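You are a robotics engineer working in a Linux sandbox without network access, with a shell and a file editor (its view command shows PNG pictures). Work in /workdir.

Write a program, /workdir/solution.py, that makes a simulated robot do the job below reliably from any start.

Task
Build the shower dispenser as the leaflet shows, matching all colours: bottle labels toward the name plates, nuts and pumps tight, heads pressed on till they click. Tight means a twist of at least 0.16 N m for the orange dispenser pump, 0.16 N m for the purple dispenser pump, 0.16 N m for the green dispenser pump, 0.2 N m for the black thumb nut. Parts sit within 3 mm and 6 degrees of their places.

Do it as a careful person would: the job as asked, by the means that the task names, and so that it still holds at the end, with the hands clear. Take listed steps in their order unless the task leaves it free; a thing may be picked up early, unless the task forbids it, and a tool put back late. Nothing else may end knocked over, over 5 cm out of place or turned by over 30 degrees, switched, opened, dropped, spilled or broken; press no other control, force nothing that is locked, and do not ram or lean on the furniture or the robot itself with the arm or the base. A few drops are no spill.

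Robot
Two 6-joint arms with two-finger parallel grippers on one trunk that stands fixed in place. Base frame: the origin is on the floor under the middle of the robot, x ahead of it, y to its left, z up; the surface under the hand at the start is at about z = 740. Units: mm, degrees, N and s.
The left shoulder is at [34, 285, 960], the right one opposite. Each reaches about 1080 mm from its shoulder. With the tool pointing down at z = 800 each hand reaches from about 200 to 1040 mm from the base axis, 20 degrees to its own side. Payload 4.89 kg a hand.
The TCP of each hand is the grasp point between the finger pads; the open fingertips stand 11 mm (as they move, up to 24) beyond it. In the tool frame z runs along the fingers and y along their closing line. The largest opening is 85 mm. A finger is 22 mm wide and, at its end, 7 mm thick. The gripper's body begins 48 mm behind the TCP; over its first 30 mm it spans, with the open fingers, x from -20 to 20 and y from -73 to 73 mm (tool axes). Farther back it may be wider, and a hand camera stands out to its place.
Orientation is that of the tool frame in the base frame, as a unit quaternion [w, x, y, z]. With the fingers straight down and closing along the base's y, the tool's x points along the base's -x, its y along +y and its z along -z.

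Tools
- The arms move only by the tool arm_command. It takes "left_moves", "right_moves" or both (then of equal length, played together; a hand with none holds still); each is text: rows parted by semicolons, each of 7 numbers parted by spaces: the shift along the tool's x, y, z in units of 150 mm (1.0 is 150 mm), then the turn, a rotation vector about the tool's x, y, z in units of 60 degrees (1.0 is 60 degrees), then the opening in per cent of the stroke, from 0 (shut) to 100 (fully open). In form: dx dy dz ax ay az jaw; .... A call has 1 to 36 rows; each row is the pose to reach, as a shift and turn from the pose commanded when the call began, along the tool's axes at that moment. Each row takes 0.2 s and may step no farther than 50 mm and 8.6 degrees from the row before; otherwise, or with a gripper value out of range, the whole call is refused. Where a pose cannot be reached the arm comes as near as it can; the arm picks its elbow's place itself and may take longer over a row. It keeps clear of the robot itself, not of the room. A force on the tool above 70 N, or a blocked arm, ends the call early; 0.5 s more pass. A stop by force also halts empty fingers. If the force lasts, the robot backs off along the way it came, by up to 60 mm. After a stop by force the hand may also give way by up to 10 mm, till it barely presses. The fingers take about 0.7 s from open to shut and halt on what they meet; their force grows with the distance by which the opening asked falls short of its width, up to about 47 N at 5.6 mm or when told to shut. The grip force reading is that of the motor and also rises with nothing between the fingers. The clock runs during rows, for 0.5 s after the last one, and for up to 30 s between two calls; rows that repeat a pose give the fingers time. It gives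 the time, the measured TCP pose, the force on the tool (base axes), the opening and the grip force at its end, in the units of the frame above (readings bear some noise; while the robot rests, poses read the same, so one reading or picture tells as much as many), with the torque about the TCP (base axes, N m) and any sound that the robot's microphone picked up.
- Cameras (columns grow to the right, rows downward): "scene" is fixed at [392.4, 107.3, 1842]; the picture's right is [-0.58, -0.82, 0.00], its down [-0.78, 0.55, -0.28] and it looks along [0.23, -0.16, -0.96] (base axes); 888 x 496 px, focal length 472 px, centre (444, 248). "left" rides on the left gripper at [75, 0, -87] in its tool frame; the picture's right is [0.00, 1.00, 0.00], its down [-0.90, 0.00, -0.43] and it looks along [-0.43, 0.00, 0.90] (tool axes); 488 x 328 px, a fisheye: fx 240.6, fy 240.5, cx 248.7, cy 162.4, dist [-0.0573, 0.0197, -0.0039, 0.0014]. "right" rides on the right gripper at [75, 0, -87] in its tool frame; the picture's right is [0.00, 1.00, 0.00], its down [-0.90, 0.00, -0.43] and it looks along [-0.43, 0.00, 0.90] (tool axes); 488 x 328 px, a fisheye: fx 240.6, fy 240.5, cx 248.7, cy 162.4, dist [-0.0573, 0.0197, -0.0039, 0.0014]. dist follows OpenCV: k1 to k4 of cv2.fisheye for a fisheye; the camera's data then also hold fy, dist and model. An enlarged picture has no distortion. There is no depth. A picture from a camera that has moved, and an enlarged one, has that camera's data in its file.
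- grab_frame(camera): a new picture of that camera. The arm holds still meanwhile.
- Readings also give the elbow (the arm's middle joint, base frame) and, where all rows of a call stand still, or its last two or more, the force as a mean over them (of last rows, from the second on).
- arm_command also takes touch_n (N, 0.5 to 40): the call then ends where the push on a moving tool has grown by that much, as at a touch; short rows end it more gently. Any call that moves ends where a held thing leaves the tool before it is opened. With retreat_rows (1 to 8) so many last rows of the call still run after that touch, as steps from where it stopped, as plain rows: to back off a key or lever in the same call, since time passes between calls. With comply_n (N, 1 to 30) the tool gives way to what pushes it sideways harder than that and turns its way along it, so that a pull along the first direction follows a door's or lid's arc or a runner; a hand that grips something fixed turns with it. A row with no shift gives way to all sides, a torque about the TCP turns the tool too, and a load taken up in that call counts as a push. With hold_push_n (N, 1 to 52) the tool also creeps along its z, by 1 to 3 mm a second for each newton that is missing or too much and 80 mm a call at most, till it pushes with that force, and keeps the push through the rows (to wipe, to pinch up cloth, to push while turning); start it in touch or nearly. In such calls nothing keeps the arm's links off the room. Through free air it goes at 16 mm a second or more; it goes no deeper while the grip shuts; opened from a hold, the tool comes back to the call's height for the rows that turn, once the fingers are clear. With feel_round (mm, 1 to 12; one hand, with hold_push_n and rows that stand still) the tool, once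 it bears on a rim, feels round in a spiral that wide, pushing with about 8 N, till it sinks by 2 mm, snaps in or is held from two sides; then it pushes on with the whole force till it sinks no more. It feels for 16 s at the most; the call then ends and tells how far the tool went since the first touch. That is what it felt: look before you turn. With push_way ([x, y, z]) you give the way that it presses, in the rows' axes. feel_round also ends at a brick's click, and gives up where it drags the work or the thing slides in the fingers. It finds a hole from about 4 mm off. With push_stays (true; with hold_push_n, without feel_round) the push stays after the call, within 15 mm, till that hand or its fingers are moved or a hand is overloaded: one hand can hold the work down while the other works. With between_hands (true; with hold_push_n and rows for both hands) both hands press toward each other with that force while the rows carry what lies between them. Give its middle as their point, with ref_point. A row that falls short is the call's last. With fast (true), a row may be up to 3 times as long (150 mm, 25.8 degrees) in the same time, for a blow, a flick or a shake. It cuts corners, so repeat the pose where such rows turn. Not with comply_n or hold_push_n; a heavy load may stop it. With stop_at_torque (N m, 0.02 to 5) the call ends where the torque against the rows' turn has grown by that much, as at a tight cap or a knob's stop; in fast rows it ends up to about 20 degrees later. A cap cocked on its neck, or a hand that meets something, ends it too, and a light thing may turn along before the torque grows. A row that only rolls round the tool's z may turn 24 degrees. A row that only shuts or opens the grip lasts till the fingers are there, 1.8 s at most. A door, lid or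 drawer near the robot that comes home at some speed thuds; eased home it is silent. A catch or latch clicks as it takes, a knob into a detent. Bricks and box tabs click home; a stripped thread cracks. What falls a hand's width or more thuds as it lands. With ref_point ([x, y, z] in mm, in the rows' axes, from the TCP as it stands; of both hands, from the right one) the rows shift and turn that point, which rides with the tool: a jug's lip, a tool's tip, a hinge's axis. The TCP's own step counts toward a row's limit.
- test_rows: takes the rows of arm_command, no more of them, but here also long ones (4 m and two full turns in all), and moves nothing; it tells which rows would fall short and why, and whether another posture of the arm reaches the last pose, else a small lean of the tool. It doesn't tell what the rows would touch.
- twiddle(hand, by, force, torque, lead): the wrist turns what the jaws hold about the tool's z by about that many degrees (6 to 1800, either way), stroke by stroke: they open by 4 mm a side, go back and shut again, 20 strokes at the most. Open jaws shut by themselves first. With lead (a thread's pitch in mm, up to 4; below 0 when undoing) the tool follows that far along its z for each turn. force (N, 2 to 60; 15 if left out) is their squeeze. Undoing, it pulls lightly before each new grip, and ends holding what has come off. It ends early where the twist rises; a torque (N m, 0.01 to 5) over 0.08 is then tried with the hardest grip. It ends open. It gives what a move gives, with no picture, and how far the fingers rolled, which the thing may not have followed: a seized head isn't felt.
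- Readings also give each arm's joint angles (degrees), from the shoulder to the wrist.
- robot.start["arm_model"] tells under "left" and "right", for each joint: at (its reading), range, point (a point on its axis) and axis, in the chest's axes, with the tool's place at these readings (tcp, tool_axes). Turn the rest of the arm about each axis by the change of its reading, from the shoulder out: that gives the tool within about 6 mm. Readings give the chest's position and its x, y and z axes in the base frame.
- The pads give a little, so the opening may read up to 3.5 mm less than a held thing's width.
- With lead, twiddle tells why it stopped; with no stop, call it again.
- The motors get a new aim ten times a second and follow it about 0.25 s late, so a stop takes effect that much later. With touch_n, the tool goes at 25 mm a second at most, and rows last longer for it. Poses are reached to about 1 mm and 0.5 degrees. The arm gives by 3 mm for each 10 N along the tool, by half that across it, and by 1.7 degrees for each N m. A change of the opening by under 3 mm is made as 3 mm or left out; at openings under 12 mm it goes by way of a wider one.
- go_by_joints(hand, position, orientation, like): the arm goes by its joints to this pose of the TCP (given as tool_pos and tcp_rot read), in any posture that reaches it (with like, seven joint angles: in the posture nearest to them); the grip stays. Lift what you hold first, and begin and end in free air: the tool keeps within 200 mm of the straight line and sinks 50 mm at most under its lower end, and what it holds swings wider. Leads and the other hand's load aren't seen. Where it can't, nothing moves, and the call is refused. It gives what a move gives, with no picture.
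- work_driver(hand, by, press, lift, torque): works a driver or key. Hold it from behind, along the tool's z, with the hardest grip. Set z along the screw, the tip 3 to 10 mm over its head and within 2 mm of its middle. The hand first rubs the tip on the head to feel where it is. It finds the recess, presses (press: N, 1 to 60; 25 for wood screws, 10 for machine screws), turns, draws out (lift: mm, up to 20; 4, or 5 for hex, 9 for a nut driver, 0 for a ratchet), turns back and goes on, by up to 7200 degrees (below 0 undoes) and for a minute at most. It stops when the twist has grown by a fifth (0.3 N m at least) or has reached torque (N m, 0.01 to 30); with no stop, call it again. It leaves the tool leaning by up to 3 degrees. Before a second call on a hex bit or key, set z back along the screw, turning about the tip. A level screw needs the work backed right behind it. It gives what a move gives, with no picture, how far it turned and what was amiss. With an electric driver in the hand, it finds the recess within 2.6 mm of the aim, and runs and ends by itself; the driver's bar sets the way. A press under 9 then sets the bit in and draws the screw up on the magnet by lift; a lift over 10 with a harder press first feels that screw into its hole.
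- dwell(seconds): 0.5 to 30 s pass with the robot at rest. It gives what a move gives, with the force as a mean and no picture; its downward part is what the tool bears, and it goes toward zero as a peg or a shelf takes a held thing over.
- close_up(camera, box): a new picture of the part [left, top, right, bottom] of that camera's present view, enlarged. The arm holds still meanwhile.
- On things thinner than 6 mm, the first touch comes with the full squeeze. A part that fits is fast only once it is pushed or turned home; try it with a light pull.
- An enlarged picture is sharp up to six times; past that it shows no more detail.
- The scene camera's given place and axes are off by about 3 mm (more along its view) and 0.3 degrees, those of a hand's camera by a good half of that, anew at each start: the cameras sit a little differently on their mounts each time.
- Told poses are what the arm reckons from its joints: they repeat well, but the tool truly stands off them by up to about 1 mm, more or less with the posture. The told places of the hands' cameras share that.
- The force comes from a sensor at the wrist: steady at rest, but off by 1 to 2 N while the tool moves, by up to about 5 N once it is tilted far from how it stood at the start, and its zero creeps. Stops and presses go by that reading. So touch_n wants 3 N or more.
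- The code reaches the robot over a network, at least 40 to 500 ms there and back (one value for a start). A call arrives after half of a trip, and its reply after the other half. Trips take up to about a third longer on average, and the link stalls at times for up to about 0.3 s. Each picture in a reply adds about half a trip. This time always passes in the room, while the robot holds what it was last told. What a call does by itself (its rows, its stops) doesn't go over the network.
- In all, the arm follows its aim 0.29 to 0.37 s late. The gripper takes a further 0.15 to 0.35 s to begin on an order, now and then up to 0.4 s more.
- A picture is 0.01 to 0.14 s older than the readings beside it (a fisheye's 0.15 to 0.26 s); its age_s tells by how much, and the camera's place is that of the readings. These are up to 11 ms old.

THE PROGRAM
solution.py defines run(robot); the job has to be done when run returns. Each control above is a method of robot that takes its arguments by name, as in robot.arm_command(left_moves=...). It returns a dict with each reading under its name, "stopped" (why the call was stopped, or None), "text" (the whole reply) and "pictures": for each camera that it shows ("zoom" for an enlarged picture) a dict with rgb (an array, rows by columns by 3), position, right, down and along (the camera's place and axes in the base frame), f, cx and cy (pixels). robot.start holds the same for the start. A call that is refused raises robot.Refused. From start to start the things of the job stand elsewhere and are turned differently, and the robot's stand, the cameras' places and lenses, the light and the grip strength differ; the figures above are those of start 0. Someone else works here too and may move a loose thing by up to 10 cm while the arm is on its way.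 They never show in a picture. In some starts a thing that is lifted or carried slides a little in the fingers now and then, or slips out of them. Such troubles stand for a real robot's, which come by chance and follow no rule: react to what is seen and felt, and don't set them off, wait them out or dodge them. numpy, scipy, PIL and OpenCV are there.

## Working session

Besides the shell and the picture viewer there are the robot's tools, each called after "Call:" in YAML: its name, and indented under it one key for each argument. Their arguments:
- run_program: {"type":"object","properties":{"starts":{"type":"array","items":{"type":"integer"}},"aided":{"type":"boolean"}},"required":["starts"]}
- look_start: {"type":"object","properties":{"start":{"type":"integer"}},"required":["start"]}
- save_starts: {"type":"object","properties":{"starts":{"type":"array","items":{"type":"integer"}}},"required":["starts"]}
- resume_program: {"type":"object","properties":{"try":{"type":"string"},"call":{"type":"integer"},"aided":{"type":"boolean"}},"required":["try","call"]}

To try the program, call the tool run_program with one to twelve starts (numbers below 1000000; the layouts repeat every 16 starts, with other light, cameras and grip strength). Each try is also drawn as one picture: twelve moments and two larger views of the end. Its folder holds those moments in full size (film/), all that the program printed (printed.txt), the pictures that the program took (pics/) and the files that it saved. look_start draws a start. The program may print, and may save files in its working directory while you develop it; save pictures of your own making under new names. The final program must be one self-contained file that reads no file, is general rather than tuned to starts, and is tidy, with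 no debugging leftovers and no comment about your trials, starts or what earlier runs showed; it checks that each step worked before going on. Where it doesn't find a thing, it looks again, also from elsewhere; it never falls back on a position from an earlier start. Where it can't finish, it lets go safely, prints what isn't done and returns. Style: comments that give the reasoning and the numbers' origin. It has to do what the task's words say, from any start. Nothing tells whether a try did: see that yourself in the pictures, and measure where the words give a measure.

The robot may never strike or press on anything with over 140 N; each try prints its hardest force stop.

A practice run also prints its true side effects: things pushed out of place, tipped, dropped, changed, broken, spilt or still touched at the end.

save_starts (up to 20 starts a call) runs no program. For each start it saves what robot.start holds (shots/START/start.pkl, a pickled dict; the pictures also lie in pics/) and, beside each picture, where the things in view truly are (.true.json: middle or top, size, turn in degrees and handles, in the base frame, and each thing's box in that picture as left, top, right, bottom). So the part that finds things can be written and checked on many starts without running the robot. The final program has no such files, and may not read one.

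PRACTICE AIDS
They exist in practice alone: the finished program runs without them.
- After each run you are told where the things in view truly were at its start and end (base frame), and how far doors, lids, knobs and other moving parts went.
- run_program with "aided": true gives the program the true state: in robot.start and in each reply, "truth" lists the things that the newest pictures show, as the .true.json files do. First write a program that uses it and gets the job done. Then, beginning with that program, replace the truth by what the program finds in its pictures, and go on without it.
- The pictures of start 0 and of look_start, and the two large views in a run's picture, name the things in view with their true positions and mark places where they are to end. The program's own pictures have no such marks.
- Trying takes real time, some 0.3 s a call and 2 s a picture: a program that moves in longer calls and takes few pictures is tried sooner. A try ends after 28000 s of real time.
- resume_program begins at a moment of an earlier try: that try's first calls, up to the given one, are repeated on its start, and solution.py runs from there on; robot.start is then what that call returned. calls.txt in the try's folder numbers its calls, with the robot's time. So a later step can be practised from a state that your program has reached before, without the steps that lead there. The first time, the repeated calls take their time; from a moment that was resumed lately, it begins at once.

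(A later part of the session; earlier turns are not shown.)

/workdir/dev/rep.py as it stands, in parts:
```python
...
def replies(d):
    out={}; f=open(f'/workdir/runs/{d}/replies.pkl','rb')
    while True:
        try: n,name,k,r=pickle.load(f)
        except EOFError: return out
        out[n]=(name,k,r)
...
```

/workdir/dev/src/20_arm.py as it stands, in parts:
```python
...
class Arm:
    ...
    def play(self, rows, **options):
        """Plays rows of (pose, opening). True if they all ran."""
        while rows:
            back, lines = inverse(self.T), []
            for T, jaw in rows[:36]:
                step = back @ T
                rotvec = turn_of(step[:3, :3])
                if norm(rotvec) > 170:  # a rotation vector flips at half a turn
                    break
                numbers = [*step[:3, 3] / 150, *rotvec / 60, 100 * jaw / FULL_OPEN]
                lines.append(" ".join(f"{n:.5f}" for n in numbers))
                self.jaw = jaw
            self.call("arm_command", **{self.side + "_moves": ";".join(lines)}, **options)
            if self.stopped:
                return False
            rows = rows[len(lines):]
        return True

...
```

```bash
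cd /workdir/runs; ls 011_start30 | head -30 | tr '\n' ' '; echo; grep -n "green head" 011_start30/dev.txt; awk '/===== green head/{f=1} f' 011_start30/dev.txt | cut -c1-230 | head -50
```

```text
calls.txt case_insp_0094_11.pkl case_insp_0119_15.pkl case_insp_0209_28.pkl case_insp_0236_31.pkl case_insp_0262_34.pkl case_insp_0288_37.pkl case_insp_0317_41.pkl case_insp_0346_45.pkl case_insp_0373_48.pkl case_insp_0401_51.pkl case_insp_0428_54.pkl case_insp_0462_58.pkl case_insp_0496_62.pkl case_insp_0531_66.pkl case_rec_0039_0.pkl case_rec_0043_1.pkl case_rec_0047_2.pkl case_rec_0052_3.pkl case_rec_0056_4.pkl case_rec_0060_5.pkl case_rec_0064_6.pkl case_rec_0069_7.pkl case_rec_0073_8.pkl case_rec_0098_12.pkl case_rec_0123_16.pkl case_rec_0150_18.pkl case_rec_0154_19.pkl case_rec_0172_22.pkl case_rec_0293_38.pkl 
182: 496   1546 ===== green head
193: 531   1619 inspect green head: high -0.5 turned 13.1 gre-head (623.7 -98.6 896.0) yaw -166.9 tilt 0.4 | err (0.7 0.4 -1.0) dyaw 0.1 ttilt 0 sup 0.56 paint [0.97, 0.99]
194: 531   1619 ===== green head
196: 535   1625 ===== green head
201: 598   1776 ===== green head
206: 662   1929 ===== green head
211: 726   2083 ===== green head
216: 790   2236 ===== green head
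221: 854   2389 ===== green head
226: 918   2542 ===== green head
231: 982   2695 ===== green head
 496   1546 ===== green head
 501   1558 recognise gre-head (563.2 -478.4 749.3) yaw -147.2 tilt 0.5 | err (0.2 0.6 0.3) dyaw -0.2 ttilt 0 sup 0.70
 501   1558 measure right gre-head (563.1 -478.5 749.5) yaw -147.1 tilt 0.0 | err (0.1 0.5 0.5) dyaw -0.1 ttilt 0 sup 0.70
 501   1558 plan right w 21 open 37 tip (0.0 0.0 3.5) yaw/lean 33 0 -> -0 0
 505   1567 measure_seat (629.7 -97.5 887.0) yaw 180.0 vs nominal (-0.1 1.0 0.0) sup 0.67
 511   1578 watch w 20.9  sup 0.65 gre-head (562.9 -478.6 749.6) yaw -147.4 tilt 0.3 | err (-0.1 0.4 -0.4) dyaw -0.4 ttilt 0
 513   1583 watch w 20.9  sup 0.47 gre-head (623.5 -97.1 958.8) yaw 179.9 tilt 0.4 | err (0.5 1.9 -0.2) dyaw -13.1 ttilt 0
 516   1590    . arm_ r [629.5, -97.7, 921.9] F [-0.2, -1.1, 0.2] w 20.9 
 516   1590 lower 1.0
 522   1603    . arm_ r [630.5, -97.5, 935.1] F [-0.2, -0.8, 1.0] w 0.0 
 525   1610    . arm_ r [631.4, -97.1, 928.2] F [-5.7, -1.9, 39.8] w 0.0 heard: snap
 531   1619 inspect green head: high -0.5 turned 13.1 gre-head (623.7 -98.6 896.0) yaw -166.9 tilt 0.4 | err (0.7 0.4 -1.0) dyaw 0.1 ttilt 0 sup 0.56 paint [0.97, 0.99]
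 531   1619 ===== green head
 535   1625   ! inspect it is not in its place
 535   1625 ===== green head
 557   1674 recognise no gre-head at (763.6 -140.2 754.0)
 565   1695 recognise no gre-head at (765.7 -139.1 754.0)
 583   1738 recognise no gre-head at (598.1 -102.6 754.0)
 598   1776 survey loose 0 missing ['gre-head'] cpu 2.4
 598   1776 ===== green head
 621   1827 recognise no gre-head at (762.6 -140.4 754.0)
 629   1849 recognise no gre-head at (765.2 -139.2 754.0)
 647   1892 recognise no gre-head at (598.7 -103.7 754.0)
 662   1929 survey loose 0 missing ['gre-head'] cpu 2.3
 662   1929 ===== green head
 685   1981 recognise no gre-head at (762.8 -140.5 754.0)
 693   2002 recognise no gre-head at (761.8 -140.7 754.0)
 711   2045 recognise no gre-head at (598.4 -105.0 754.0)
 726   2083 survey loose 0 missing ['gre-head'] cpu 2.3
 726   2083 ===== green head
 749   2134 recognise no gre-head at (762.6 -140.6 754.0)
 757   2156 recognise no gre-head at (764.0 -140.0 754.0)
 775   2199 recognise no gre-head at (598.7 -104.2 754.0)
 790   2236 survey loose 0 missing ['gre-head'] cpu 2.2
 790   2236 ===== green head
 813   2288 recognise no gre-head at (763.2 -140.8 754.0)
 821   2310 recognise no gre-head at (765.9 -139.4 754.0)
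 839   2352 recognise no gre-head at (598.5 -104.5 754.0)
 854   2389 survey loose 0 missing ['gre-head'] cpu 2.2
 854   2389 ===== green head
 877   2441 recognise no gre-head at (763.8 -141.2 754.0)
 885   2462 recognise no gre-head at (763.8 -140.4 754.0)
 903   2505 recognise no gre-head at (598.6 -104.3 754.0)
 918   2542 survey loose 0 missing ['gre-head'] cpu 2.1
 918   2542 ===== green head
 941   2594 recognise no gre-head at (763.1 -141.3 754.0)
 949   2615 recognise no gre-head at (765.3 -139.3 754.0)
 967   2658 recognise no gre-head at (599.0 -103.4 754.0)
 982   2695 survey loose 0 missing ['gre-head'] cpu 2.1
 982   2695 ===== green head
```

```bash
cd /workdir/runs; awk '/===== orange head/{f=1} f' 011_start31/dev.txt | cut -c1-230 | head -40
```

```text
 444   1546 ===== orange head
 448   1553 recognise ora-head (799.0 -339.8 749.7) yaw 171.8 tilt 0.6 | err (1.0 0.2 0.7) dyaw -0.2 ttilt 0 sup 0.67
 448   1553 measure right ora-head (798.9 -339.8 749.9) yaw 171.7 tilt 0.0 | err (0.9 0.2 0.9) dyaw -0.3 ttilt 0 sup 0.67
 448   1553 plan none
 448   1553 plan right w 35.3 open 51.3 tip (7.5 -1.5 9.2) yaw/lean -83 15 -> -15 15
 454   1568 watch w 35.6  sup 0.20 ora-head (799.1 -340.3 749.9) yaw 171.4 tilt 0.1 | err (0.1 -0.3 -0.1) dyaw 0.4 ttilt 0
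 456   1573 watch w 35.6  sup 0.56 ora-head (671.6 -195.0 908.6) yaw -120.2 tilt 0.4 | err (0.6 -0.0 0.6) dyaw -0.2 ttilt 0
 459   1585    . arm_ r [675.6, -195.8, 781.0] F [-0.9, 0.4, -1.0] w 35.6 
 459   1585 lower -0.2
 461   1588 ===== orange head
 465   1597 recognise ora-head (672.5 -193.9 758.9) yaw -120.3 tilt 0.3 | err (0.5 1.1 0.9) dyaw -0.3 ttilt 0 sup 0.72
 465   1597 measure right ora-head (672.5 -193.9 758.9) yaw -120.4 tilt 0.0 | err (0.5 1.1 0.9) dyaw -0.4 ttilt 0 sup 0.72
 465   1597 plan right w 21 open 37 tip (0.0 0.0 3.5) yaw/lean 60 0 -> -0 0
 469   1606 measure_seat (729.8 118.7 887.4) yaw 179.9 vs nominal (-0.1 1.3 0.0) sup 0.63
 475   1617 watch w 20.7  sup 0.70 ora-head (671.4 -193.9 758.9) yaw -120.8 tilt 0.1 | err (0.4 0.1 -0.1) dyaw -0.8 ttilt 0
 477   1622 watch w 20.7  sup 0.52 ora-head (723.3 119.6 959.0) yaw 179.7 tilt 0.0 | err (0.3 1.6 1.0) dyaw -13.3 ttilt 0
 480   1630    . arm_ r [729.0, 119.0, 922.2] F [-0.9, 0.5, -0.4] w 20.7 
 480   1630 lower 1.0
 486   1644    . arm_ r [730.0, 119.2, 936.4] F [-0.9, 0.5, 0.6] w 0.0 
 488   1649    . arm_ r [730.5, 119.1, 929.8] F [-3.8, -2.0, 29.2] w 0.0 heard: snap
 495   1667   ! inspect it is not in its place
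 495   1667 ===== purple head
 499   1674 recognise pur-head (512.0 55.8 750.1) yaw -41.6 tilt 0.7 | err (1.0 -0.2 1.1) dyaw 0.4 ttilt 0 sup 0.69
 499   1674 measure left pur-head (512.1 55.8 749.9) yaw -41.7 tilt 0.0 | err (1.1 -0.2 0.9) dyaw 0.3 ttilt 0 sup 0.69
 499   1674 plan left w 21 open 30 tip (0.0 0.0 9.5) yaw/lean 138 15 -> -0 15
 503   1683 measure_seat (729.7 60.3 887.4) yaw 179.9 vs nominal (-0.1 0.9 0.0) sup 0.58
 510   1699 watch w 20.7  sup 0.65 pur-head (511.8 56.1 750.0) yaw -42.3 tilt 0.5 | err (-0.2 0.1 -0.0) dyaw -0.3 ttilt 0
 512   1707 watch w 20.7  sup 0.58 pur-head (721.9 60.2 959.8) yaw -179.8 tilt 0.4 | err (0.9 0.2 0.8) dyaw -0.8 ttilt 1
 515   1715    . arm_ l [735.7, 60.0, 927.4] F [1.3, -0.5, -0.7] w 20.7 
 515   1715 lower 1.1
 521   1728    . arm_ l [729.9, 60.3, 935.0] F [0.5, 0.3, 1.0] w 0.0 
 522   1731    . arm_ l [730.6, 59.9, 930.4] F [-3.4, 1.5, 22.0] w 0.0 heard: snap
 529   1748 inspect purple head: high -0.5 turned 0.8 pur-head (723.8 60.5 896.3) yaw -179.3 tilt 0.7 | err (0.8 0.5 -0.7) dyaw -0.3 ttilt 0 sup 0.57 paint [0.99, 1.0]
 529   1748 ===== green head
 533   1756 recognise gre-head (699.9 -285.9 758.5) yaw -150.2 tilt 0.7 | err (0.9 0.1 0.5) dyaw -0.2 ttilt 0 sup 0.64
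 533   1756 measure right gre-head (699.8 -285.9 758.9) yaw -150.4 tilt 0.0 | err (0.8 0.1 0.9) dyaw -0.4 ttilt 0 sup 0.64
 533   1756 plan right w 21 open 37 tip (0.0 0.0 3.5) yaw/lean 30 0 -> -0 0
 537   1764 measure_seat (730.9 2.2 887.4) yaw 179.9 vs nominal (1.2 0.7 0.0) sup 0.67
 543   1777 watch w 20.7  sup 0.62 gre-head (699.2 -285.6 758.9) yaw -150.2 tilt 0.2 | err (0.2 0.4 -0.1) dyaw -0.2 ttilt 0
 545   1781 watch w 20.7  sup 0.72 gre-head (723.7 2.9 958.7) yaw -180.0 tilt 0.2 | err (-0.3 0.9 0.7) dyaw 0.0 ttilt 0
```

```bash
cd /workdir/runs; for d in 011_*; do grep -H "watch" $d/dev.txt | python3 -c "
import sys,re
for l in sys.stdin:
    m=re.search(r'err \((\S+) (\S+) (\S+)\)( dyaw (\S+))? ttilt (\S+)',l)
    t=re.search(r' tilt (\S+)',l)
    flag='SLIP' in l or '!' in l
    if m:
        e=[abs(float(m[i])) for i in (1,2,3)]
        if max(e)>2 or (m[5] and abs(float(m[5]))>3 and float(m[6])<20) or abs(float(m[6])-float(t[1]))>3: flag=True
    if flag: print(l.rstrip()[:220])
"; done; grep -H "left the tool" 011_*/dev.txt | cut -c1-250
```

```text
011_start16/dev.txt: 299    644   ! watch the fingers stand at 0.0 mm, not on the part
011_start21/dev.txt: 141    354 watch w 44.0 SLIP (-0.2 4.5) (-1.3) sup 0.76 gre-bottle (779.9 -49.8 955.5) yaw 179.9 tilt 1.2 | err (-0.1 -0.8 1.5) dyaw -0.1 ttilt 0
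011_start25/dev.txt: 444   1535 watch w 20.8 SLIP (0.8 0.0) (0.2) sup 0.72 pur-head (622.7 -40.0 957.8) yaw 179.5 tilt 0.4 | err (-0.3 -0.0 0.8) dyaw -0.5 ttilt 1
011_start26/dev.txt: 198    450 watch w 21.6  sup 0.68 pur-bottle (672.9 264.4 773.3) yaw -37.4 tilt 90.4 | err (0.9 2.4 2.3) dyaw 101.6 ttilt 90
011_start26/dev.txt: 200    456 watch w 21.6 SLIP (1.0 0.8) (2.1) sup 0.71 pur-bottle (628.4 250.1 958.1) yaw -90.0 tilt 2.4 | err (0.4 0.1 1.1) dyaw 1.0 ttilt 0
011_start26/dev.txt: 334    774 watch w 14.0 SLIP (3.2 -8.1) (-3.4) sup 0.82 -spacer (778.5 70.5 955.1) yaw -60.0 tilt 3.6 | err (-1.5 4.5 8.1) ttilt 1
011_start26/dev.txt: 338    781 watch w 14.0  sup 0.80 -spacer (780.6 66.1 899.0) yaw -60.0 tilt 0.3 | err (-0.4 4.1 9.0) ttilt 3
011_start26/dev.txt: 342    786 watch w 14.0  sup 0.81 -spacer (781.3 65.4 901.8) yaw -60.0 tilt 0.3 | err (-0.7 3.4 8.8) ttilt 3
011_start26/dev.txt: 346    790 watch w 14.0  sup 0.82 -spacer (782.3 65.1 900.0) yaw -60.4 tilt 0.2 | err (-0.7 3.1 9.0) ttilt 3
011_start26/dev.txt: 350    796 watch w 14.0 SLIP (-0.4 0.2) (-0.8) sup 0.82 -spacer (780.3 67.4 869.7) yaw -59.8 tilt 0.7 | err (-0.7 4.4 8.7) ttilt 2
011_start26/dev.txt: 354    801 watch w 14.0  sup 0.80 -spacer (779.5 66.4 872.2) yaw -60.2 tilt 0.4 | err (-0.5 4.4 9.2) ttilt 2
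011_start26/dev.txt: 358    805 watch w 14.0  sup 0.80 -spacer (780.1 67.1 875.9) yaw -60.0 tilt 0.3 | err (-0.9 5.1 8.9) ttilt 2
011_start26/dev.txt: 362    810 watch w 14.0  sup 0.79 -spacer (780.4 66.8 879.8) yaw -59.9 tilt 0.8 | err (-0.6 4.8 8.8) ttilt 2
011_start26/dev.txt: 366    815 watch w 14.0  sup 0.80 -spacer (783.1 66.4 873.7) yaw -59.8 tilt 0.4 | err (-0.9 4.4 8.7) ttilt 2
011_start26/dev.txt: 370    819 watch w 14.0  sup 0.81 -spacer (783.0 66.7 875.4) yaw -60.1 tilt 0.2 | err (-1.0 4.7 8.4) ttilt 2
011_start26/dev.txt: 374    824 watch w 14.0  sup 0.79 -spacer (782.0 66.9 872.3) yaw -60.0 tilt 0.1 | err (-1.0 4.9 8.3) ttilt 2
011_start26/dev.txt: 378    829 watch w 14.0  sup 0.79 -spacer (780.7 67.1 861.2) yaw -60.1 tilt 0.2 | err (-1.3 4.1 8.2) ttilt 1
011_start26/dev.txt: 382    834 watch w 14.0  sup 0.78 -spacer (779.1 67.1 860.3) yaw -60.0 tilt 0.4 | err (-0.9 5.1 8.3) ttilt 1
011_start26/dev.txt: 386    838 watch w 14.0  sup 0.79 -spacer (779.0 67.1 864.5) yaw -60.0 tilt 0.3 | err (-1.0 5.1 8.5) ttilt 1
011_start26/dev.txt: 390    843 watch w 14.0  sup 0.71 -spacer (779.1 67.0 862.3) yaw -59.8 tilt 0.5 | err (-0.9 5.0 8.3) ttilt 1
011_start26/dev.txt: 395    849 watch w 14.0  sup 0.76 -spacer (780.3 66.8 865.3) yaw -60.1 tilt 1.0 | err (-0.7 4.8 8.3) ttilt 2
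011_start26/dev.txt: 400    855 watch w 14.0  sup 0.79 -spacer (781.3 66.6 869.2) yaw -59.8 tilt 0.8 | err (-0.7 4.6 9.2) ttilt 2
011_start26/dev.txt: 404    859 watch w 14.0  sup 0.76 -spacer (781.2 66.5 872.6) yaw -60.1 tilt 0.9 | err (-0.8 4.5 8.6) ttilt 2
011_start26/dev.txt: 406    863 watch w 14.0  sup 0.70 -spacer (626.8 250.7 947.3) yaw -60.2 tilt 0.2 | err (-1.2 4.7 8.3) ttilt 1
011_start30/dev.txt:  85    189 watch w 44.0 SLIP (-0.2 3.3) (-1.4) sup 0.72 ora-bottle (628.4 18.9 954.9) yaw 180.0 tilt 1.5 | err (-0.6 0.9 0.9) dyaw -0.0 ttilt 1
011_start30/dev.txt: 362   1082 watch w 32.8 SLIP (-0.2 -1.9) (0.5) sup 0.70 ora-pump (628.3 18.4 951.1) yaw 29.9 tilt 0.7 | err (-0.7 0.4 0.1) ttilt 0
011_start30/dev.txt: 513   1583 watch w 20.9  sup 0.47 gre-head (623.5 -97.1 958.8) yaw 179.9 tilt 0.4 | err (0.5 1.9 -0.2) dyaw -13.1 ttilt 0
011_start31/dev.txt: 477   1622 watch w 20.7  sup 0.52 ora-head (723.3 119.6 959.0) yaw 179.7 tilt 0.0 | err (0.3 1.6 1.0) dyaw -13.3 ttilt 0
011_start16/dev.txt: 239    527   ! carry the right arm was stopped: stopped in row 4 (right hand): the held thing left the tool; the commanded pose is now the measured one
011_start26/dev.txt: 127    289   ! carry the left arm was stopped: stopped in row 15 (left hand): the held thing left the tool; the commanded pose is now the measured one
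011_start26/dev.txt: 148    337   ! carry the left arm was stopped: stopped in row 22 (left hand): the held thing left the tool; the commanded pose is now the measured one
011_start26/dev.txt: 184    422   ! carry the left arm was stopped: stopped in row 4 (left hand): the held thing left the tool; the commanded pose is now the measured one
011_start26/dev.txt: 184    422   ! put_down the left arm was stopped: stopped in row 4 (left hand): the held thing left the tool; the commanded pose is now the measured one
011_start26/dev.txt: 184    422   ! rearrange the left arm was stopped: stopped in row 4 (left hand): the held thing left the tool; the commanded pose is now the measured one
011_start30/dev.txt: 134    298   ! carry the left arm was stopped: stopped in row 7 (left hand): the held thing left the tool; the commanded pose is now the measured one
011_start30/dev.txt: 134    298   ! put_down the left arm was stopped: stopped in row 7 (left hand): the held thing left the tool; the commanded pose is now the measured one
011_start30/dev.txt: 134    298   ! rearrange the left arm was stopped: stopped in row 7 (left hand): the held thing left the tool; the commanded pose is now the measured one
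011_start31/dev.txt: 168    420   ! carry the left arm was stopped: stopped in row 5 (left hand): the held thing left the tool; the commanded pose is now the measured one
```

```bash
cd /workdir/runs; awk '/===== green head/{f=1} f' 011_start18/dev.txt | cut -c1-230 | head -70
```

```text
 458   1520 ===== green head
 463   1532 recognise gre-head (542.3 -293.4 757.8) yaw -18.4 tilt 0.2 | err (0.3 -0.4 -0.2) dyaw 0.6 ttilt 0 sup 0.66
 463   1532 measure right gre-head (542.3 -293.3 758.3) yaw -18.3 tilt 0.0 | err (0.3 -0.3 0.3) dyaw 0.7 ttilt 0 sup 0.66
 463   1532 plan right w 21 open 37 tip (0.0 0.0 3.5) yaw/lean 162 0 -> 0 0
 467   1539 measure_seat (629.9 -97.6 886.8) yaw -179.9 vs nominal (-0.6 0.4 0.0) sup 0.67
 473   1550 watch w 20.7  sup 0.64 gre-head (542.0 -293.8 758.3) yaw -18.5 tilt 0.4 | err (-0.0 0.2 -0.7) dyaw -0.5 ttilt 0
 475   1558 watch w 20.7  sup 0.71 gre-head (622.5 -97.8 958.4) yaw -179.8 tilt 0.2 | err (0.5 0.2 -0.6) dyaw 0.2 ttilt 0
 478   1566    . arm_ r [630.5, -97.8, 921.8] F [0.1, -0.3, 1.3] w 20.7 
 478   1566 lower 0.9
 480   1570    . arm_ r [630.6, -97.7, 921.0] F [-0.1, -0.3, 0.9] w 29.6 heard: thud
 495   1600   ! inspect it is not in its place
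 495   1600 ===== green head
 509   1630 recognise gre-head (499.9 -92.7 757.2) yaw -6.6 tilt 90.3 | err (-0.1 0.3 -0.8) dyaw 74.4 ttilt 90 sup 0.69
 509   1630 survey loose 1 missing []
 513   1637 recognise gre-head (500.1 -92.6 757.3) yaw -6.5 tilt 90.3 | err (0.1 0.4 -0.7) dyaw 74.5 ttilt 90 sup 0.69
 513   1637 measure right gre-head (500.1 -92.6 757.3) yaw -6.5 tilt 90.3 | err (0.1 0.4 -0.7) dyaw 74.5 ttilt 90 sup 0.69
 513   1637 plan none
 513   1637 plan right w 35.3 open 51.3 tip (7.4 -1.1 10.9) yaw/lean 99 30 -> 105 60
 519   1650 watch w 35.5  sup 0.63 gre-head (499.2 -92.0 757.4) yaw -6.6 tilt 90.2 | err (0.2 1.0 -0.6) dyaw 74.4 ttilt 90
 521   1656 watch w 35.5  sup 0.68 gre-head (482.1 -249.6 907.8) yaw 0.2 tilt 0.0 | err (1.1 0.4 -0.2) dyaw 0.2 ttilt 0
 524   1667    . arm_ r [476.4, -231.6, 770.8] F [-1.5, -2.1, -0.8] w 35.5 
 524   1667 lower -0.6
 526   1670 ===== green head
 530   1679 recognise gre-head (481.0 -249.3 758.2) yaw -0.4 tilt 0.6 | err (-0.0 0.7 0.2) dyaw -0.4 ttilt 0 sup 0.65
 530   1679 measure right gre-head (481.0 -249.3 758.3) yaw -0.2 tilt 0.0 | err (-0.0 0.7 0.3) dyaw -0.2 ttilt 0 sup 0.65
 530   1679 plan right w 21 open 37 tip (0.0 0.0 3.5) yaw/lean -0 0 -> -180 0
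 534   1687 measure_seat (630.9 -97.0 886.8) yaw -179.9 vs nominal (0.4 1.0 0.0) sup 0.67
 540   1698 watch w 20.7  sup 0.64 gre-head (481.0 -249.4 758.3) yaw -0.5 tilt 0.2 | err (-0.0 -0.4 -0.7) dyaw 0.5 ttilt 0
 543   1707 watch w 20.7  sup 0.73 gre-head (623.5 -97.3 958.4) yaw -179.9 tilt 0.1 | err (0.5 -0.3 -0.6) dyaw 0.1 ttilt 0
 546   1714    . arm_ r [631.5, -96.9, 922.9] F [-0.5, -1.6, 1.0] w 20.7 
 546   1714 lower 1.7
 548   1719    . arm_ r [631.8, -96.8, 922.8] F [-0.4, -0.7, 0.7] w 29.6 heard: thud
 564   1755   ! inspect it is not in its place
 564   1755 ===== green head
 578   1785 recognise no gre-head at (507.2 -126.0 753.8)
 590   1814 recognise gre-head (508.7 -120.5 764.2) yaw -12.9 tilt 91.3 | err (-0.3 -4.5 -1.8) dyaw 176.1 ttilt 90 sup 0.56
 590   1814 survey loose 1 missing [] cpu 2.1
 594   1823 recognise gre-head (509.2 -116.0 765.1) yaw 134.8 tilt 89.9 | err (0.2 -0.0 -0.9) dyaw -36.2 ttilt 90 sup 0.66
 594   1823 measure right gre-head (509.2 -116.0 765.1) yaw 134.8 tilt 89.9 | err (0.2 -0.0 -0.9) dyaw -36.2 ttilt 90 sup 0.66
 594   1823 plan none
 594   1823 plan right w 21 open 37 tip (-1.7 -0.7 6.7) yaw/lean 163 61 -> 22 30
 596   1836    . arm_ r [464.5, -119.1, 806.7] F [0.6, -0.5, 0.5] w 36.9 right hand out of reach, approached as far as the arm can: row 20 (row 20: the arm would meet the robot's body; short by 8.0 mm and 0.0 degrees)
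 597   1837    . arm_ r [464.6, -119.1, 806.8] F [0.8, -0.5, 0.2] w 36.9 right hand out of reach, approached as far as the arm can: row 1 (row 1: the arm would meet the robot's body; short by 8.0 mm and 0.0 degrees)
 597   1837   ! pick the right arm did not arrive
 597   1837   ! rearrange the right arm did not arrive
 597   1837 ===== green head
 601   1846 recognise gre-head (508.7 -116.0 765.5) yaw 135.2 tilt 90.3 | err (-0.3 -0.0 -0.5) dyaw -35.8 ttilt 90 sup 0.64
 601   1846 measure right gre-head (508.7 -116.0 765.5) yaw 135.2 tilt 90.3 | err (-0.3 -0.0 -0.5) dyaw -35.8 ttilt 90 sup 0.64
 601   1846 plan none
 601   1846 plan right w 21 open 37 tip (-1.7 -0.7 6.7) yaw/lean 163 61 -> 22 30
 602   1852    . arm_ r [464.1, -119.6, 809.0] F [0.5, 0.8, 0.0] w 36.9 right hand out of reach, approached as far as the arm can: row 22 (row 22: the arm would meet the robot's body; short by 11.0 mm and 0.0 degrees)
 603   1853    . arm_ r [464.1, -119.7, 809.3] F [0.2, 0.3, 0.0] w 36.9 right hand out of reach, approached as far as the arm can: row 1 (row 1: the arm would meet the robot's body; short by 10.0 mm and 0.0 degrees)
 603   1853   ! pick the right arm did not arrive
 603   1853   ! rearrange the right arm did not arrive
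 603   1853 ===== green head
 607   1863 recognise gre-head (508.7 -115.6 765.4) yaw 134.9 tilt 90.1 | err (-0.3 0.4 -0.6) dyaw -36.1 ttilt 90 sup 0.63
 607   1863 measure right gre-head (508.7 -115.6 765.4) yaw 134.9 tilt 90.1 | err (-0.3 0.4 -0.6) dyaw -36.1 ttilt 90 sup 0.63
 607   1863 plan none
 607   1863 plan right w 21 open 37 tip (-1.7 -0.7 6.7) yaw/lean 163 61 -> 22 30
 608   1869    . arm_ r [463.7, -119.6, 808.3] F [0.6, 0.0, 0.0] w 37.2 right hand out of reach, approached as far as the arm can: row 22 (row 22: the arm would meet the robot's body; short by 9.0 mm and 0.0 degrees)
 609   1870    . arm_ r [463.7, -119.7, 808.5] F [0.5, -0.3, 0.3] w 37.2 right hand out of reach, approached as far as the arm can: row 1 (row 1: the arm would meet the robot's body; short by 10.0 mm and 0.0 degrees)
 609   1870   ! pick the right arm did not arrive
 609   1870   ! rearrange the right arm did not arrive
 609   1870 ===== green head
 613   1879 recognise gre-head (508.8 -115.7 765.4) yaw 135.8 tilt 90.1 | err (-0.2 0.3 -0.6) dyaw -35.2 ttilt 90 sup 0.64
 613   1879 measure right gre-head (508.8 -115.7 765.4) yaw 135.8 tilt 90.1 | err (-0.2 0.3 -0.6) dyaw -35.2 ttilt 90 sup 0.64
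 613   1879 plan none
 613   1879 plan right w 21 open 37 tip (-1.7 -0.7 6.7) yaw/lean 163 61 -> 22 30
 614   1885    . arm_ r [464.7, -119.5, 807.7] F [0.6, 0.4, 0.2] w 37.2 right hand out of reach, approached as far as the arm can: row 22 (row 22: the arm would meet the robot's body; short by 9.0 mm and 0.0 degrees)
 615   1886    . arm_ r [464.5, -119.5, 808.1] F [0.6, 0.4, 0.3] w 37.2 right hand out of reach, approached as far as the arm can: row 1 (row 1: the arm would meet the robot's body; short by 9.0 mm and 0.0 degrees)
```

```bash
cd /workdir/dev; cat rep.py; python3 rep.py 011_start18 474 496; python3 rep.py 011_start18 543 556; grep -n "green pump" ../runs/011_start18/dev.txt; awk '/===== green pump/{f=1} f' ../runs/011_start18/dev.txt | cut -c1-230 | head -16
```

```text
import sys,pickle,glob,numpy as np,cv2
sys.path.insert(0,'/workdir')
def replies(d):
    out={}; f=open(f'/workdir/runs/{d}/replies.pkl','rb')
    while True:
        try: n,name,k,r=pickle.load(f)
        except EOFError: return out
        out[n]=(name,k,r)
def withpics(d,n,r):
    r=dict(r); r['pictures']={c:dict(p,rgb=cv2.imread(f'/workdir/runs/{d}/pics/{n:03d}_{c}.png')[...,::-1].copy()) if 'rgb' not in p else p for c,p in r.get('pictures',{}).items()}; return r
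if __name__=='__main__':
    R=replies(sys.argv[1])
    for n in range(int(sys.argv[2]),int(sys.argv[3])+1):
        name,k,r=R[n]
        if isinstance(r,str): print(n,name,'REFUSED',r); continue
        h=k.get('hand') or k.get('camera') or ('left' if 'left_moves' in k else 'right')
        rows=k.get(h+'_moves','').split(';'); o={a:b for a,b in k.items() if 'moves' not in a}
        print(n,name[:5],h[0],len(rows),['%.1f'%(float(x)*s) for x,s in zip(rows[-1].split(),(150,150,150,60,60,60,.85))],o,'->',r.get('clock'),r.get(h+'_tool_pos'),r.get(h+'_ft_force'),r.get(h+'_gripper_width'),r['stopped'] or '')
474 arm_c r 31 ['28.0', '-212.6', '-201.4', '0.2', '-0.5', '161.4', '0.0'] {} -> 1557.8 [629.6, -97.8, 977.0] [-0.4, -0.5, 0.4] 20.7 
475 close r 1 [] {'camera': 'right', 'box': [178, 132, 318, 255]} -> None None None None 
476 arm_c r 3 ['-0.3', '0.2', '0.0', '0.1', '0.1', '0.1', '0.0'] {} -> 1559.9 [629.6, -97.8, 977.0] [-0.5, -0.4, 0.5] 20.7 
477 arm_c r 4 ['-0.2', '0.1', '46.1', '0.1', '0.1', '0.1', '0.0'] {'touch_n': 5.0} -> 1562.9 [630.1, -97.8, 931.3] [0.5, -0.2, 1.6] 20.7 
478 arm_c r 12 ['0.1', '0.3', '14.4', '-0.2', '-0.3', '-0.4', '0.0'] {'touch_n': 5.0} -> 1565.6 [630.5, -97.8, 921.8] [0.1, -0.3, 1.3] 20.7 stopped in row 10 (right hand): the force on the tool changed by as much as was asked; the commanded pose now lies on the row's line, as far along as the tool got
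479 arm_c r 8 ['0.0', '0.0', '0.0', '0.0', '0.0', '0.0', '0.0'] {'hold_push_n': 16, 'push_way': [3.999980000100001e-06, -0.0019999900000500005, 0.9999980000100004]} -> 1568.0 [630.7, -97.7, 921.0] [-2.7, -1.8, 15.8] 20.7 
480 arm_c r 2 ['0.0', '0.0', '0.0', '0.0', '0.0', '0.0', '30.0'] {} -> 1570.0 [630.6, -97.7, 921.0] [-0.1, -0.3, 0.9] 29.6 
481 arm_c r 3 ['0.0', '-0.0', '-30.5', '0.0', '0.0', '0.0', '30.0'] {} -> 1571.4 [629.8, -97.9, 944.6] [0.3, -0.8, 0.4] 29.6 
482 arm_c r 3 ['-0.8', '0.1', '-6.9', '0.0', '0.0', '0.0', '30.0'] {} -> 1572.8 [630.6, -97.8, 951.1] [0.1, -1.1, 0.2] 29.6 
483 arm_c r 9 ['0.7', '0.2', '0.1', '0.1', '0.0', '0.2', '0.0'] {} -> 1575.4 [629.7, -98.1, 951.6] [-1.5, 0.0, 0.7] 0.0 
484 arm_c r 13 ['-0.2', '0.5', '20.6', '0.1', '0.0', '0.2', '0.0'] {'touch_n': 5.0} -> 1578.8 [630.3, -96.9, 930.8] [-0.4, 0.1, 1.6] 0.0 
485 arm_c r 8 ['0.0', '0.0', '0.0', '0.0', '0.0', '0.0', '0.0'] {'hold_push_n': 22, 'push_way': [-5.999940000599995e-06, -0.001999980000199998, 0.9999980000199999]} -> 1581.1 [631.0, -96.7, 920.0] [-4.6, -2.3, 22.4] 0.0 
486 arm_c r 8 ['0.0', '0.0', '0.0', '0.0', '0.0', '0.0', '0.0'] {'hold_push_n': 30, 'push_way': [0.005999850003749906, -2.3999400014999625e-05, 0.9999820004499886]} -> 1583.5 [630.7, -96.8, 919.9] [-5.5, -2.1, 30.1] 0.0 
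487 arm_c r 8 ['0.0', '0.0', '0.0', '0.0', '0.0', '0.0', '0.0'] {'hold_push_n': 38, 'push_way': [0.007991736272703002, -0.0020319329462127754, 0.9999660011219631]} -> 1585.9 [630.7, -96.7, 919.8] [-6.8, -2.5, 38.4] 0.0 
488 arm_c r 8 ['0.0', '0.0', '0.0', '0.0', '0.0', '0.0', '0.0'] {'hold_push_n': 46, 'push_way': [0.009991580353625148, -0.002039914323598409, 0.9999480021839082]} -> 1588.3 [630.9, -96.6, 919.7] [-8.4, -3.2, 44.9] 0.0 
489 arm_c r 8 ['0.0', '0.0', '0.0', '0.0', '0.0', '0.0', '0.0'] {'hold_push_n': 52, 'push_way': [0.011989256666086707, -0.00205987228791815, 0.9999260045877161]} -> 1590.7 [631.2, -96.4, 919.7] [-9.7, -3.6, 51.2] 0.0 
490 arm_c r 3 ['0.7', '-1.2', '-41.3', '0.0', '0.8', '-0.7', '0.0'] {} -> 1592.0 [629.4, -98.2, 936.3] [-0.6, -0.2, 0.4] 0.0 
491 arm_c r 3 ['-0.3', '0.5', '-24.7', '-0.1', '-0.5', '0.3', '0.0'] {} -> 1593.4 [630.2, -97.6, 961.5] [0.0, -0.8, 0.5] 0.0 
492 arm_c r 7 ['30.1', '-0.1', '-37.5', '-0.1', '-0.3', '-0.1', '85.0'] {} -> 1595.7 [600.2, -97.7, 998.4] [-0.5, -0.6, 0.8] 85.1 
493 close r 1 [] {'camera': 'right', 'box': [192, 117, 304, 217]} -> None None None None 
494 arm_c r 18 ['-108.8', '-26.1', '-0.6', '0.2', '0.0', '90.2', '85.0'] {} -> 1600.5 [708.6, -123.3, 999.7] [-0.3, -0.3, 0.5] 85.1 
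495 close r 1 [] {'camera': 'right', 'box': [103, 62, 205, 171]} -> None None None None 
496 arm_c r 19 ['-66.8', '-133.5', '-88.7', '9.2', '9.7', '-89.5', '85.0'] {} -> 1605.5 [575.1, -190.6, 1088.5] [-0.2, 0.0, 0.7] 85.1 
543 close r 1 [] {'camera': 'right', 'box': [179, 137, 317, 258]} -> None None None None 
544 arm_c r 3 ['0.2', '-0.3', '-0.0', '-0.0', '0.1', '0.0', '0.0'] {} -> 1708.8 [630.6, -97.3, 977.4] [-1.0, -0.7, 0.0] 20.7 
545 arm_c r 4 ['0.3', '-0.3', '46.2', '-0.0', '0.1', '0.0', '0.0'] {'touch_n': 5.0} -> 1711.8 [631.4, -97.0, 931.2] [-0.6, -0.6, 0.8] 20.7 
546 arm_c r 12 ['-0.6', '-0.0', '14.0', '-0.0', '0.1', '0.0', '0.0'] {'touch_n': 5.0} -> 1714.4 [631.5, -96.9, 922.9] [-0.5, -1.6, 1.0] 20.7 stopped in row 10 (right hand): the force on the tool changed by as much as was asked; the commanded pose now lies on the row's line, as far along as the tool got
547 arm_c r 8 ['0.0', '0.0', '0.0', '0.0', '0.0', '0.0', '0.0'] {'hold_push_n': 16, 'push_way': [0.002001993994018018, -0.001997994006017982, 0.9999960000120002]} -> 1716.8 [631.9, -96.8, 922.8] [-3.5, -2.8, 17.7] 20.7 
548 arm_c r 2 ['0.0', '0.0', '0.0', '0.0', '0.0', '0.0', '30.0'] {} -> 1718.8 [631.8, -96.8, 922.8] [-0.4, -0.7, 0.7] 29.6 
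549 arm_c r 3 ['-0.0', '0.0', '-30.5', '0.0', '0.0', '0.0', '30.0'] {} -> 1720.2 [631.5, -97.2, 945.7] [0.3, 0.0, 0.2] 29.6 
550 arm_c r 3 ['0.4', '-0.4', '-7.6', '0.0', '-0.2', '0.0', '30.0'] {} -> 1721.5 [632.1, -96.8, 953.9] [-0.5, -0.5, 0.2] 29.6 
551 arm_c r 26 ['-1.0', '0.2', '-19.1', '-0.2', '-0.0', '165.7', '0.0'] {} -> 1727.6 [630.7, -96.8, 972.5] [0.0, 0.3, 0.7] 0.0 
552 arm_c r 7 ['-0.2', '-0.2', '21.5', '-0.2', '0.0', '14.4', '0.0'] {} -> 1729.8 [631.1, -96.9, 951.0] [0.1, -0.5, 0.9] 0.0 
553 arm_c r 12 ['0.1', '-0.2', '20.0', '0.2', '-0.2', '0.3', '0.0'] {'touch_n': 5.0} -> 1732.9 [631.0, -96.9, 930.9] [-0.1, 0.1, 0.9] 0.0 
554 arm_c r 8 ['0.0', '0.0', '0.0', '0.0', '0.0', '0.0', '0.0'] {'hold_push_n': 22, 'push_way': [0.0020119718323943466, 0.003993944084782813, 0.9999900001399981]} -> 1735.3 [631.2, -97.1, 919.9] [-3.1, -1.2, 22.1] 0.0 
555 arm_c r 8 ['0.0', '0.0', '0.0', '0.0', '0.0', '0.0', '0.0'] {'hold_push_n': 30, 'push_way': [0.006011867738909745, 0.0039819123979272465, 0.9999740005719875]} -> 1737.7 [631.3, -97.0, 919.9] [-4.2, -1.7, 28.6] 0.0 
556 arm_c r 8 ['0.0', '0.0', '0.0', '0.0', '0.0', '0.0', '0.0'] {'hold_push_n': 38, 'push_way': [0.01000757968165337, 0.0019599176834572945, 0.9999480021839082]} -> 1740.1 [631.5, -96.9, 919.8] [-6.1, -2.6, 37.2] 0.0 
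118: 346   1210 ===== green pump
127: 372   1327 inspect green pump: high 0.6 turned 0.0 gre-pump (629.6 -98.1 846.4) yaw -5.4 tilt 0.1 | err (-0.4 -0.1 0.4) ttilt 0 sup 0.68 paint [0.81, 0.82]
 346   1210 ===== green pump
 350   1217 measure right gre-pump (695.1 -254.1 808.8) yaw -0.2 tilt 0.0 | err (0.1 -0.1 -0.2) ttilt 0 sup 0.69
 350   1217 plan right w 33 open 49 tip (0.0 0.0 3.5) yaw/lean -0 0 -> 0 0 cpu 4.4
 354   1228 measure_seat (630.0 -97.1 861.8) yaw 0.1 vs nominal (-0.5 0.9 0.0) sup 0.80
 360   1240 watch w 32.9  sup 0.64 gre-pump (695.3 -254.8 808.8) yaw 2.5 tilt 0.2 | err (0.3 0.2 -0.2) ttilt 0
 362   1244 watch w 32.9  sup 0.66 gre-pump (629.1 -96.7 947.7) yaw -0.0 tilt 0.2 | err (0.1 0.3 -0.3) ttilt 0
 365   1254    . arm_ r [630.3, -97.5, 895.7] F [-0.4, -0.9, 1.4] w 32.9 
 365   1254 lower 0.1
 366   1316    . twid r [628.6, -97.1, 891.1] F [-0.4, -0.4, 0.6] w 49.6 fingers rolled: 697.0|strokes: 7|stopped: the twist at the wrist rose to the torque asked for
 372   1327 inspect green pump: high 0.6 turned 0.0 gre-pump (629.6 -98.1 846.4) yaw -5.4 tilt 0.1 | err (-0.4 -0.1 0.4) ttilt 0 sup 0.68 paint [0.81, 0.82]
 372   1327 ===== orange head
 376   1335 recognise ora-head (694.1 -430.6 758.4) yaw -12.5 tilt 0.5 | err (0.1 0.4 0.4) dyaw 0.5 ttilt 0 sup 0.67
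 376   1335 measure right ora-head (694.1 -430.6 758.3) yaw -12.5 tilt 0.0 | err (0.1 0.4 0.3) dyaw 0.5 ttilt 0 sup 0.67
 376   1335 plan none
 376   1335 plan right w 35.3 open 51.3 tip (8.1 -3.6 5.7) yaw/lean -87 15 -> -15 15
 382   1346 watch w 35.9  sup 0.19 ora-head (693.6 -430.7 758.3) yaw -13.0 tilt 0.1 | err (0.6 -0.7 -0.7) dyaw -0.0 ttilt 3
```

```bash
cd /workdir/dev; cat > heads.py <<'E'
import sys,glob,os
from rep import *
for d in sorted(glob.glob('/workdir/runs/01[01]_*'))+[x for a in sys.argv[1:] for x in sorted(glob.glob('/workdir/runs/'+a+'_*'))]:
    d=os.path.basename(d); R=replies(d)
    for n,(name,k,r) in R.items():
        if k.get('hold_push_n')==16:
            h='left' if 'left_moves' in k else 'right'
            z0=R[n-1][2][h+'_tool_pos']; s=f"{d[:3]}_{d[9:]:2s} {n} {h[0]} touch {z0[2]:.1f} 16N {r[h+'_tool_pos'][2]-z0[2]:.1f} F{r[h+'_ft_force']} T{r[h+'_ft_torque']} "
            for m in range(n+1,n+14):
                if m not in R: break
                nm,kk,rr=R[m]
                if nm!='arm_command': break
                if 'heard' in rr['text']: s+='['+[l for l in rr['text'].split('\n') if l.startswith('heard')][0][7:]+'] '
                if kk.get('touch_n'): s+=f"| tip {rr[h+'_tool_pos'][2]:.1f} "
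                if kk.get('hold_push_n'): s+=f"{kk['hold_push_n']}:{rr[h+'_tool_pos'][2]:.1f} "
            print(s)
E
python3 heads.py
```

```text
011_18 409 r touch 921.2 16N -1.9 F[-1.8, -1.5, 17.0] T[0.04, 0.02, -0.02] | tip 934.7 22:933.4 [snap] 30:929.6 
011_18 444 r touch 921.3 16N -1.8 F[-2.6, -0.4, 16.3] T[-0.02, -0.06, -0.01] | tip 935.1 22:933.8 [snap] 30:929.7 
011_18 479 r touch 921.8 16N -0.8 F[-2.7, -1.8, 15.8] T[0.06, 0.01, -0.02] [thud] | tip 930.8 22:920.0 30:919.9 38:919.8 46:919.7 52:919.7 
011_18 547 r touch 922.9 16N -0.1 F[-3.5, -2.8, 17.7] T[0.11, 0.08, 0.0] [thud] | tip 930.9 22:919.9 30:919.9 38:919.8 46:919.8 52:919.5 
011_19 409 r touch 922.7 16N -0.1 F[-2.7, -2.4, 15.8] T[0.01, 0.02, 0.03] | tip 937.9 22:937.3 [snap] 30:929.9 
011_19 445 l touch 921.4 16N -2.1 F[-2.5, 1.9, 16.5] T[0.02, 0.18, 0.0] | tip 933.5 [snap] 22:928.9 
011_19 478 r touch 921.5 16N -1.7 F[-2.9, -1.0, 15.7] T[0.03, -0.11, -0.01] | tip 935.4 22:934.0 [snap] 30:929.7 
011_21 415 r touch 922.4 16N -3.3 F[-0.3, -0.8, 15.3] T[-0.08, 0.21, 0.0] | tip 934.9 [snap] 22:930.1 
011_21 450 r touch 922.9 16N -2.6 F[0.6, 1.6, 15.6] T[-0.07, 0.36, 0.0] | tip 934.9 [snap] 22:930.2 
011_21 482 r touch 922.9 16N -3.0 F[2.8, 1.0, 15.4] T[-0.03, 0.21, 0.0] | tip 935.3 22:933.9 [snap] 30:930.1 
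011_24 423 r touch 921.2 16N -1.6 F[-0.1, 0.0, 16.2] T[-0.12, 0.07, 0.05] | tip 935.0 22:933.5 [snap] 30:929.7 
011_24 479 r touch 922.9 16N -2.5 F[-1.7, -2.2, 15.7] T[-0.17, 0.08, 0.0] | tip 934.0 [snap] 22:929.8 
011_24 513 r touch 922.7 16N -3.5 F[-1.2, -1.2, 11.7] T[-0.14, 0.19, 0.04] | tip 934.4 [snap] 22:929.8 
011_25 412 r touch 922.4 16N -1.7 F[-2.3, -0.4, 16.6] T[0.02, -0.03, 0.01] | tip 936.3 22:934.8 30:933.8 [snap] 38:929.7 
011_25 448 r touch 922.1 16N -1.9 F[-3.0, -1.5, 15.0] T[-0.01, 0.04, -0.02] | tip 935.0 22:933.6 [snap] 30:929.9 
011_25 483 r touch 921.6 16N -1.6 F[-2.3, 0.1, 14.7] T[0.07, 0.02, 0.01] | tip 935.0 22:933.9 [snap] 30:929.9 
011_29 385 r touch 922.6 16N -2.2 F[0.1, 1.3, 15.4] T[-0.09, -0.17, 0.03] | tip 935.8 22:934.6 [snap] 30:930.3 
011_29 420 r touch 923.8 16N -0.4 F[-2.9, -0.1, 15.7] T[-0.13, 0.04, 0.03] | tip 938.1 22:937.6 [snap] 30:930.4 
011_29 473 r touch 922.9 16N -4.0 F[-1.3, -1.1, 15.1] T[-0.07, -0.09, 0.01] | tip 934.5 [snap] 22:930.2 
011_30 449 r touch 920.7 16N -2.1 F[-2.3, -1.1, 15.4] T[-0.05, 0.06, 0.0] | tip 933.0 [snap] 22:928.5 
011_30 483 r touch 921.7 16N -3.3 F[-2.5, -0.6, 15.5] T[0.09, 0.08, 0.0] | tip 933.1 [snap] 22:928.6 
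011_30 517 r touch 921.9 16N -1.4 F[-0.7, -0.8, 14.0] T[0.09, 0.03, 0.01] | tip 935.1 22:933.3 30:932.4 [snap] 38:928.2 
011_31 481 r touch 922.2 16N -1.2 F[-2.4, -1.0, 16.4] T[-0.09, -0.08, -0.02] | tip 936.4 22:934.8 [snap] 30:929.8 
011_31 516 l touch 927.4 16N -2.5 F[0.9, 0.5, 15.8] T[0.0, 0.19, 0.03] | tip 935.0 [snap] 22:930.4 
011_31 549 r touch 923.2 16N -3.8 F[-3.0, 1.3, 15.5] T[-0.03, -0.1, -0.01] | tip 934.5 [snap] 22:930.2 
```

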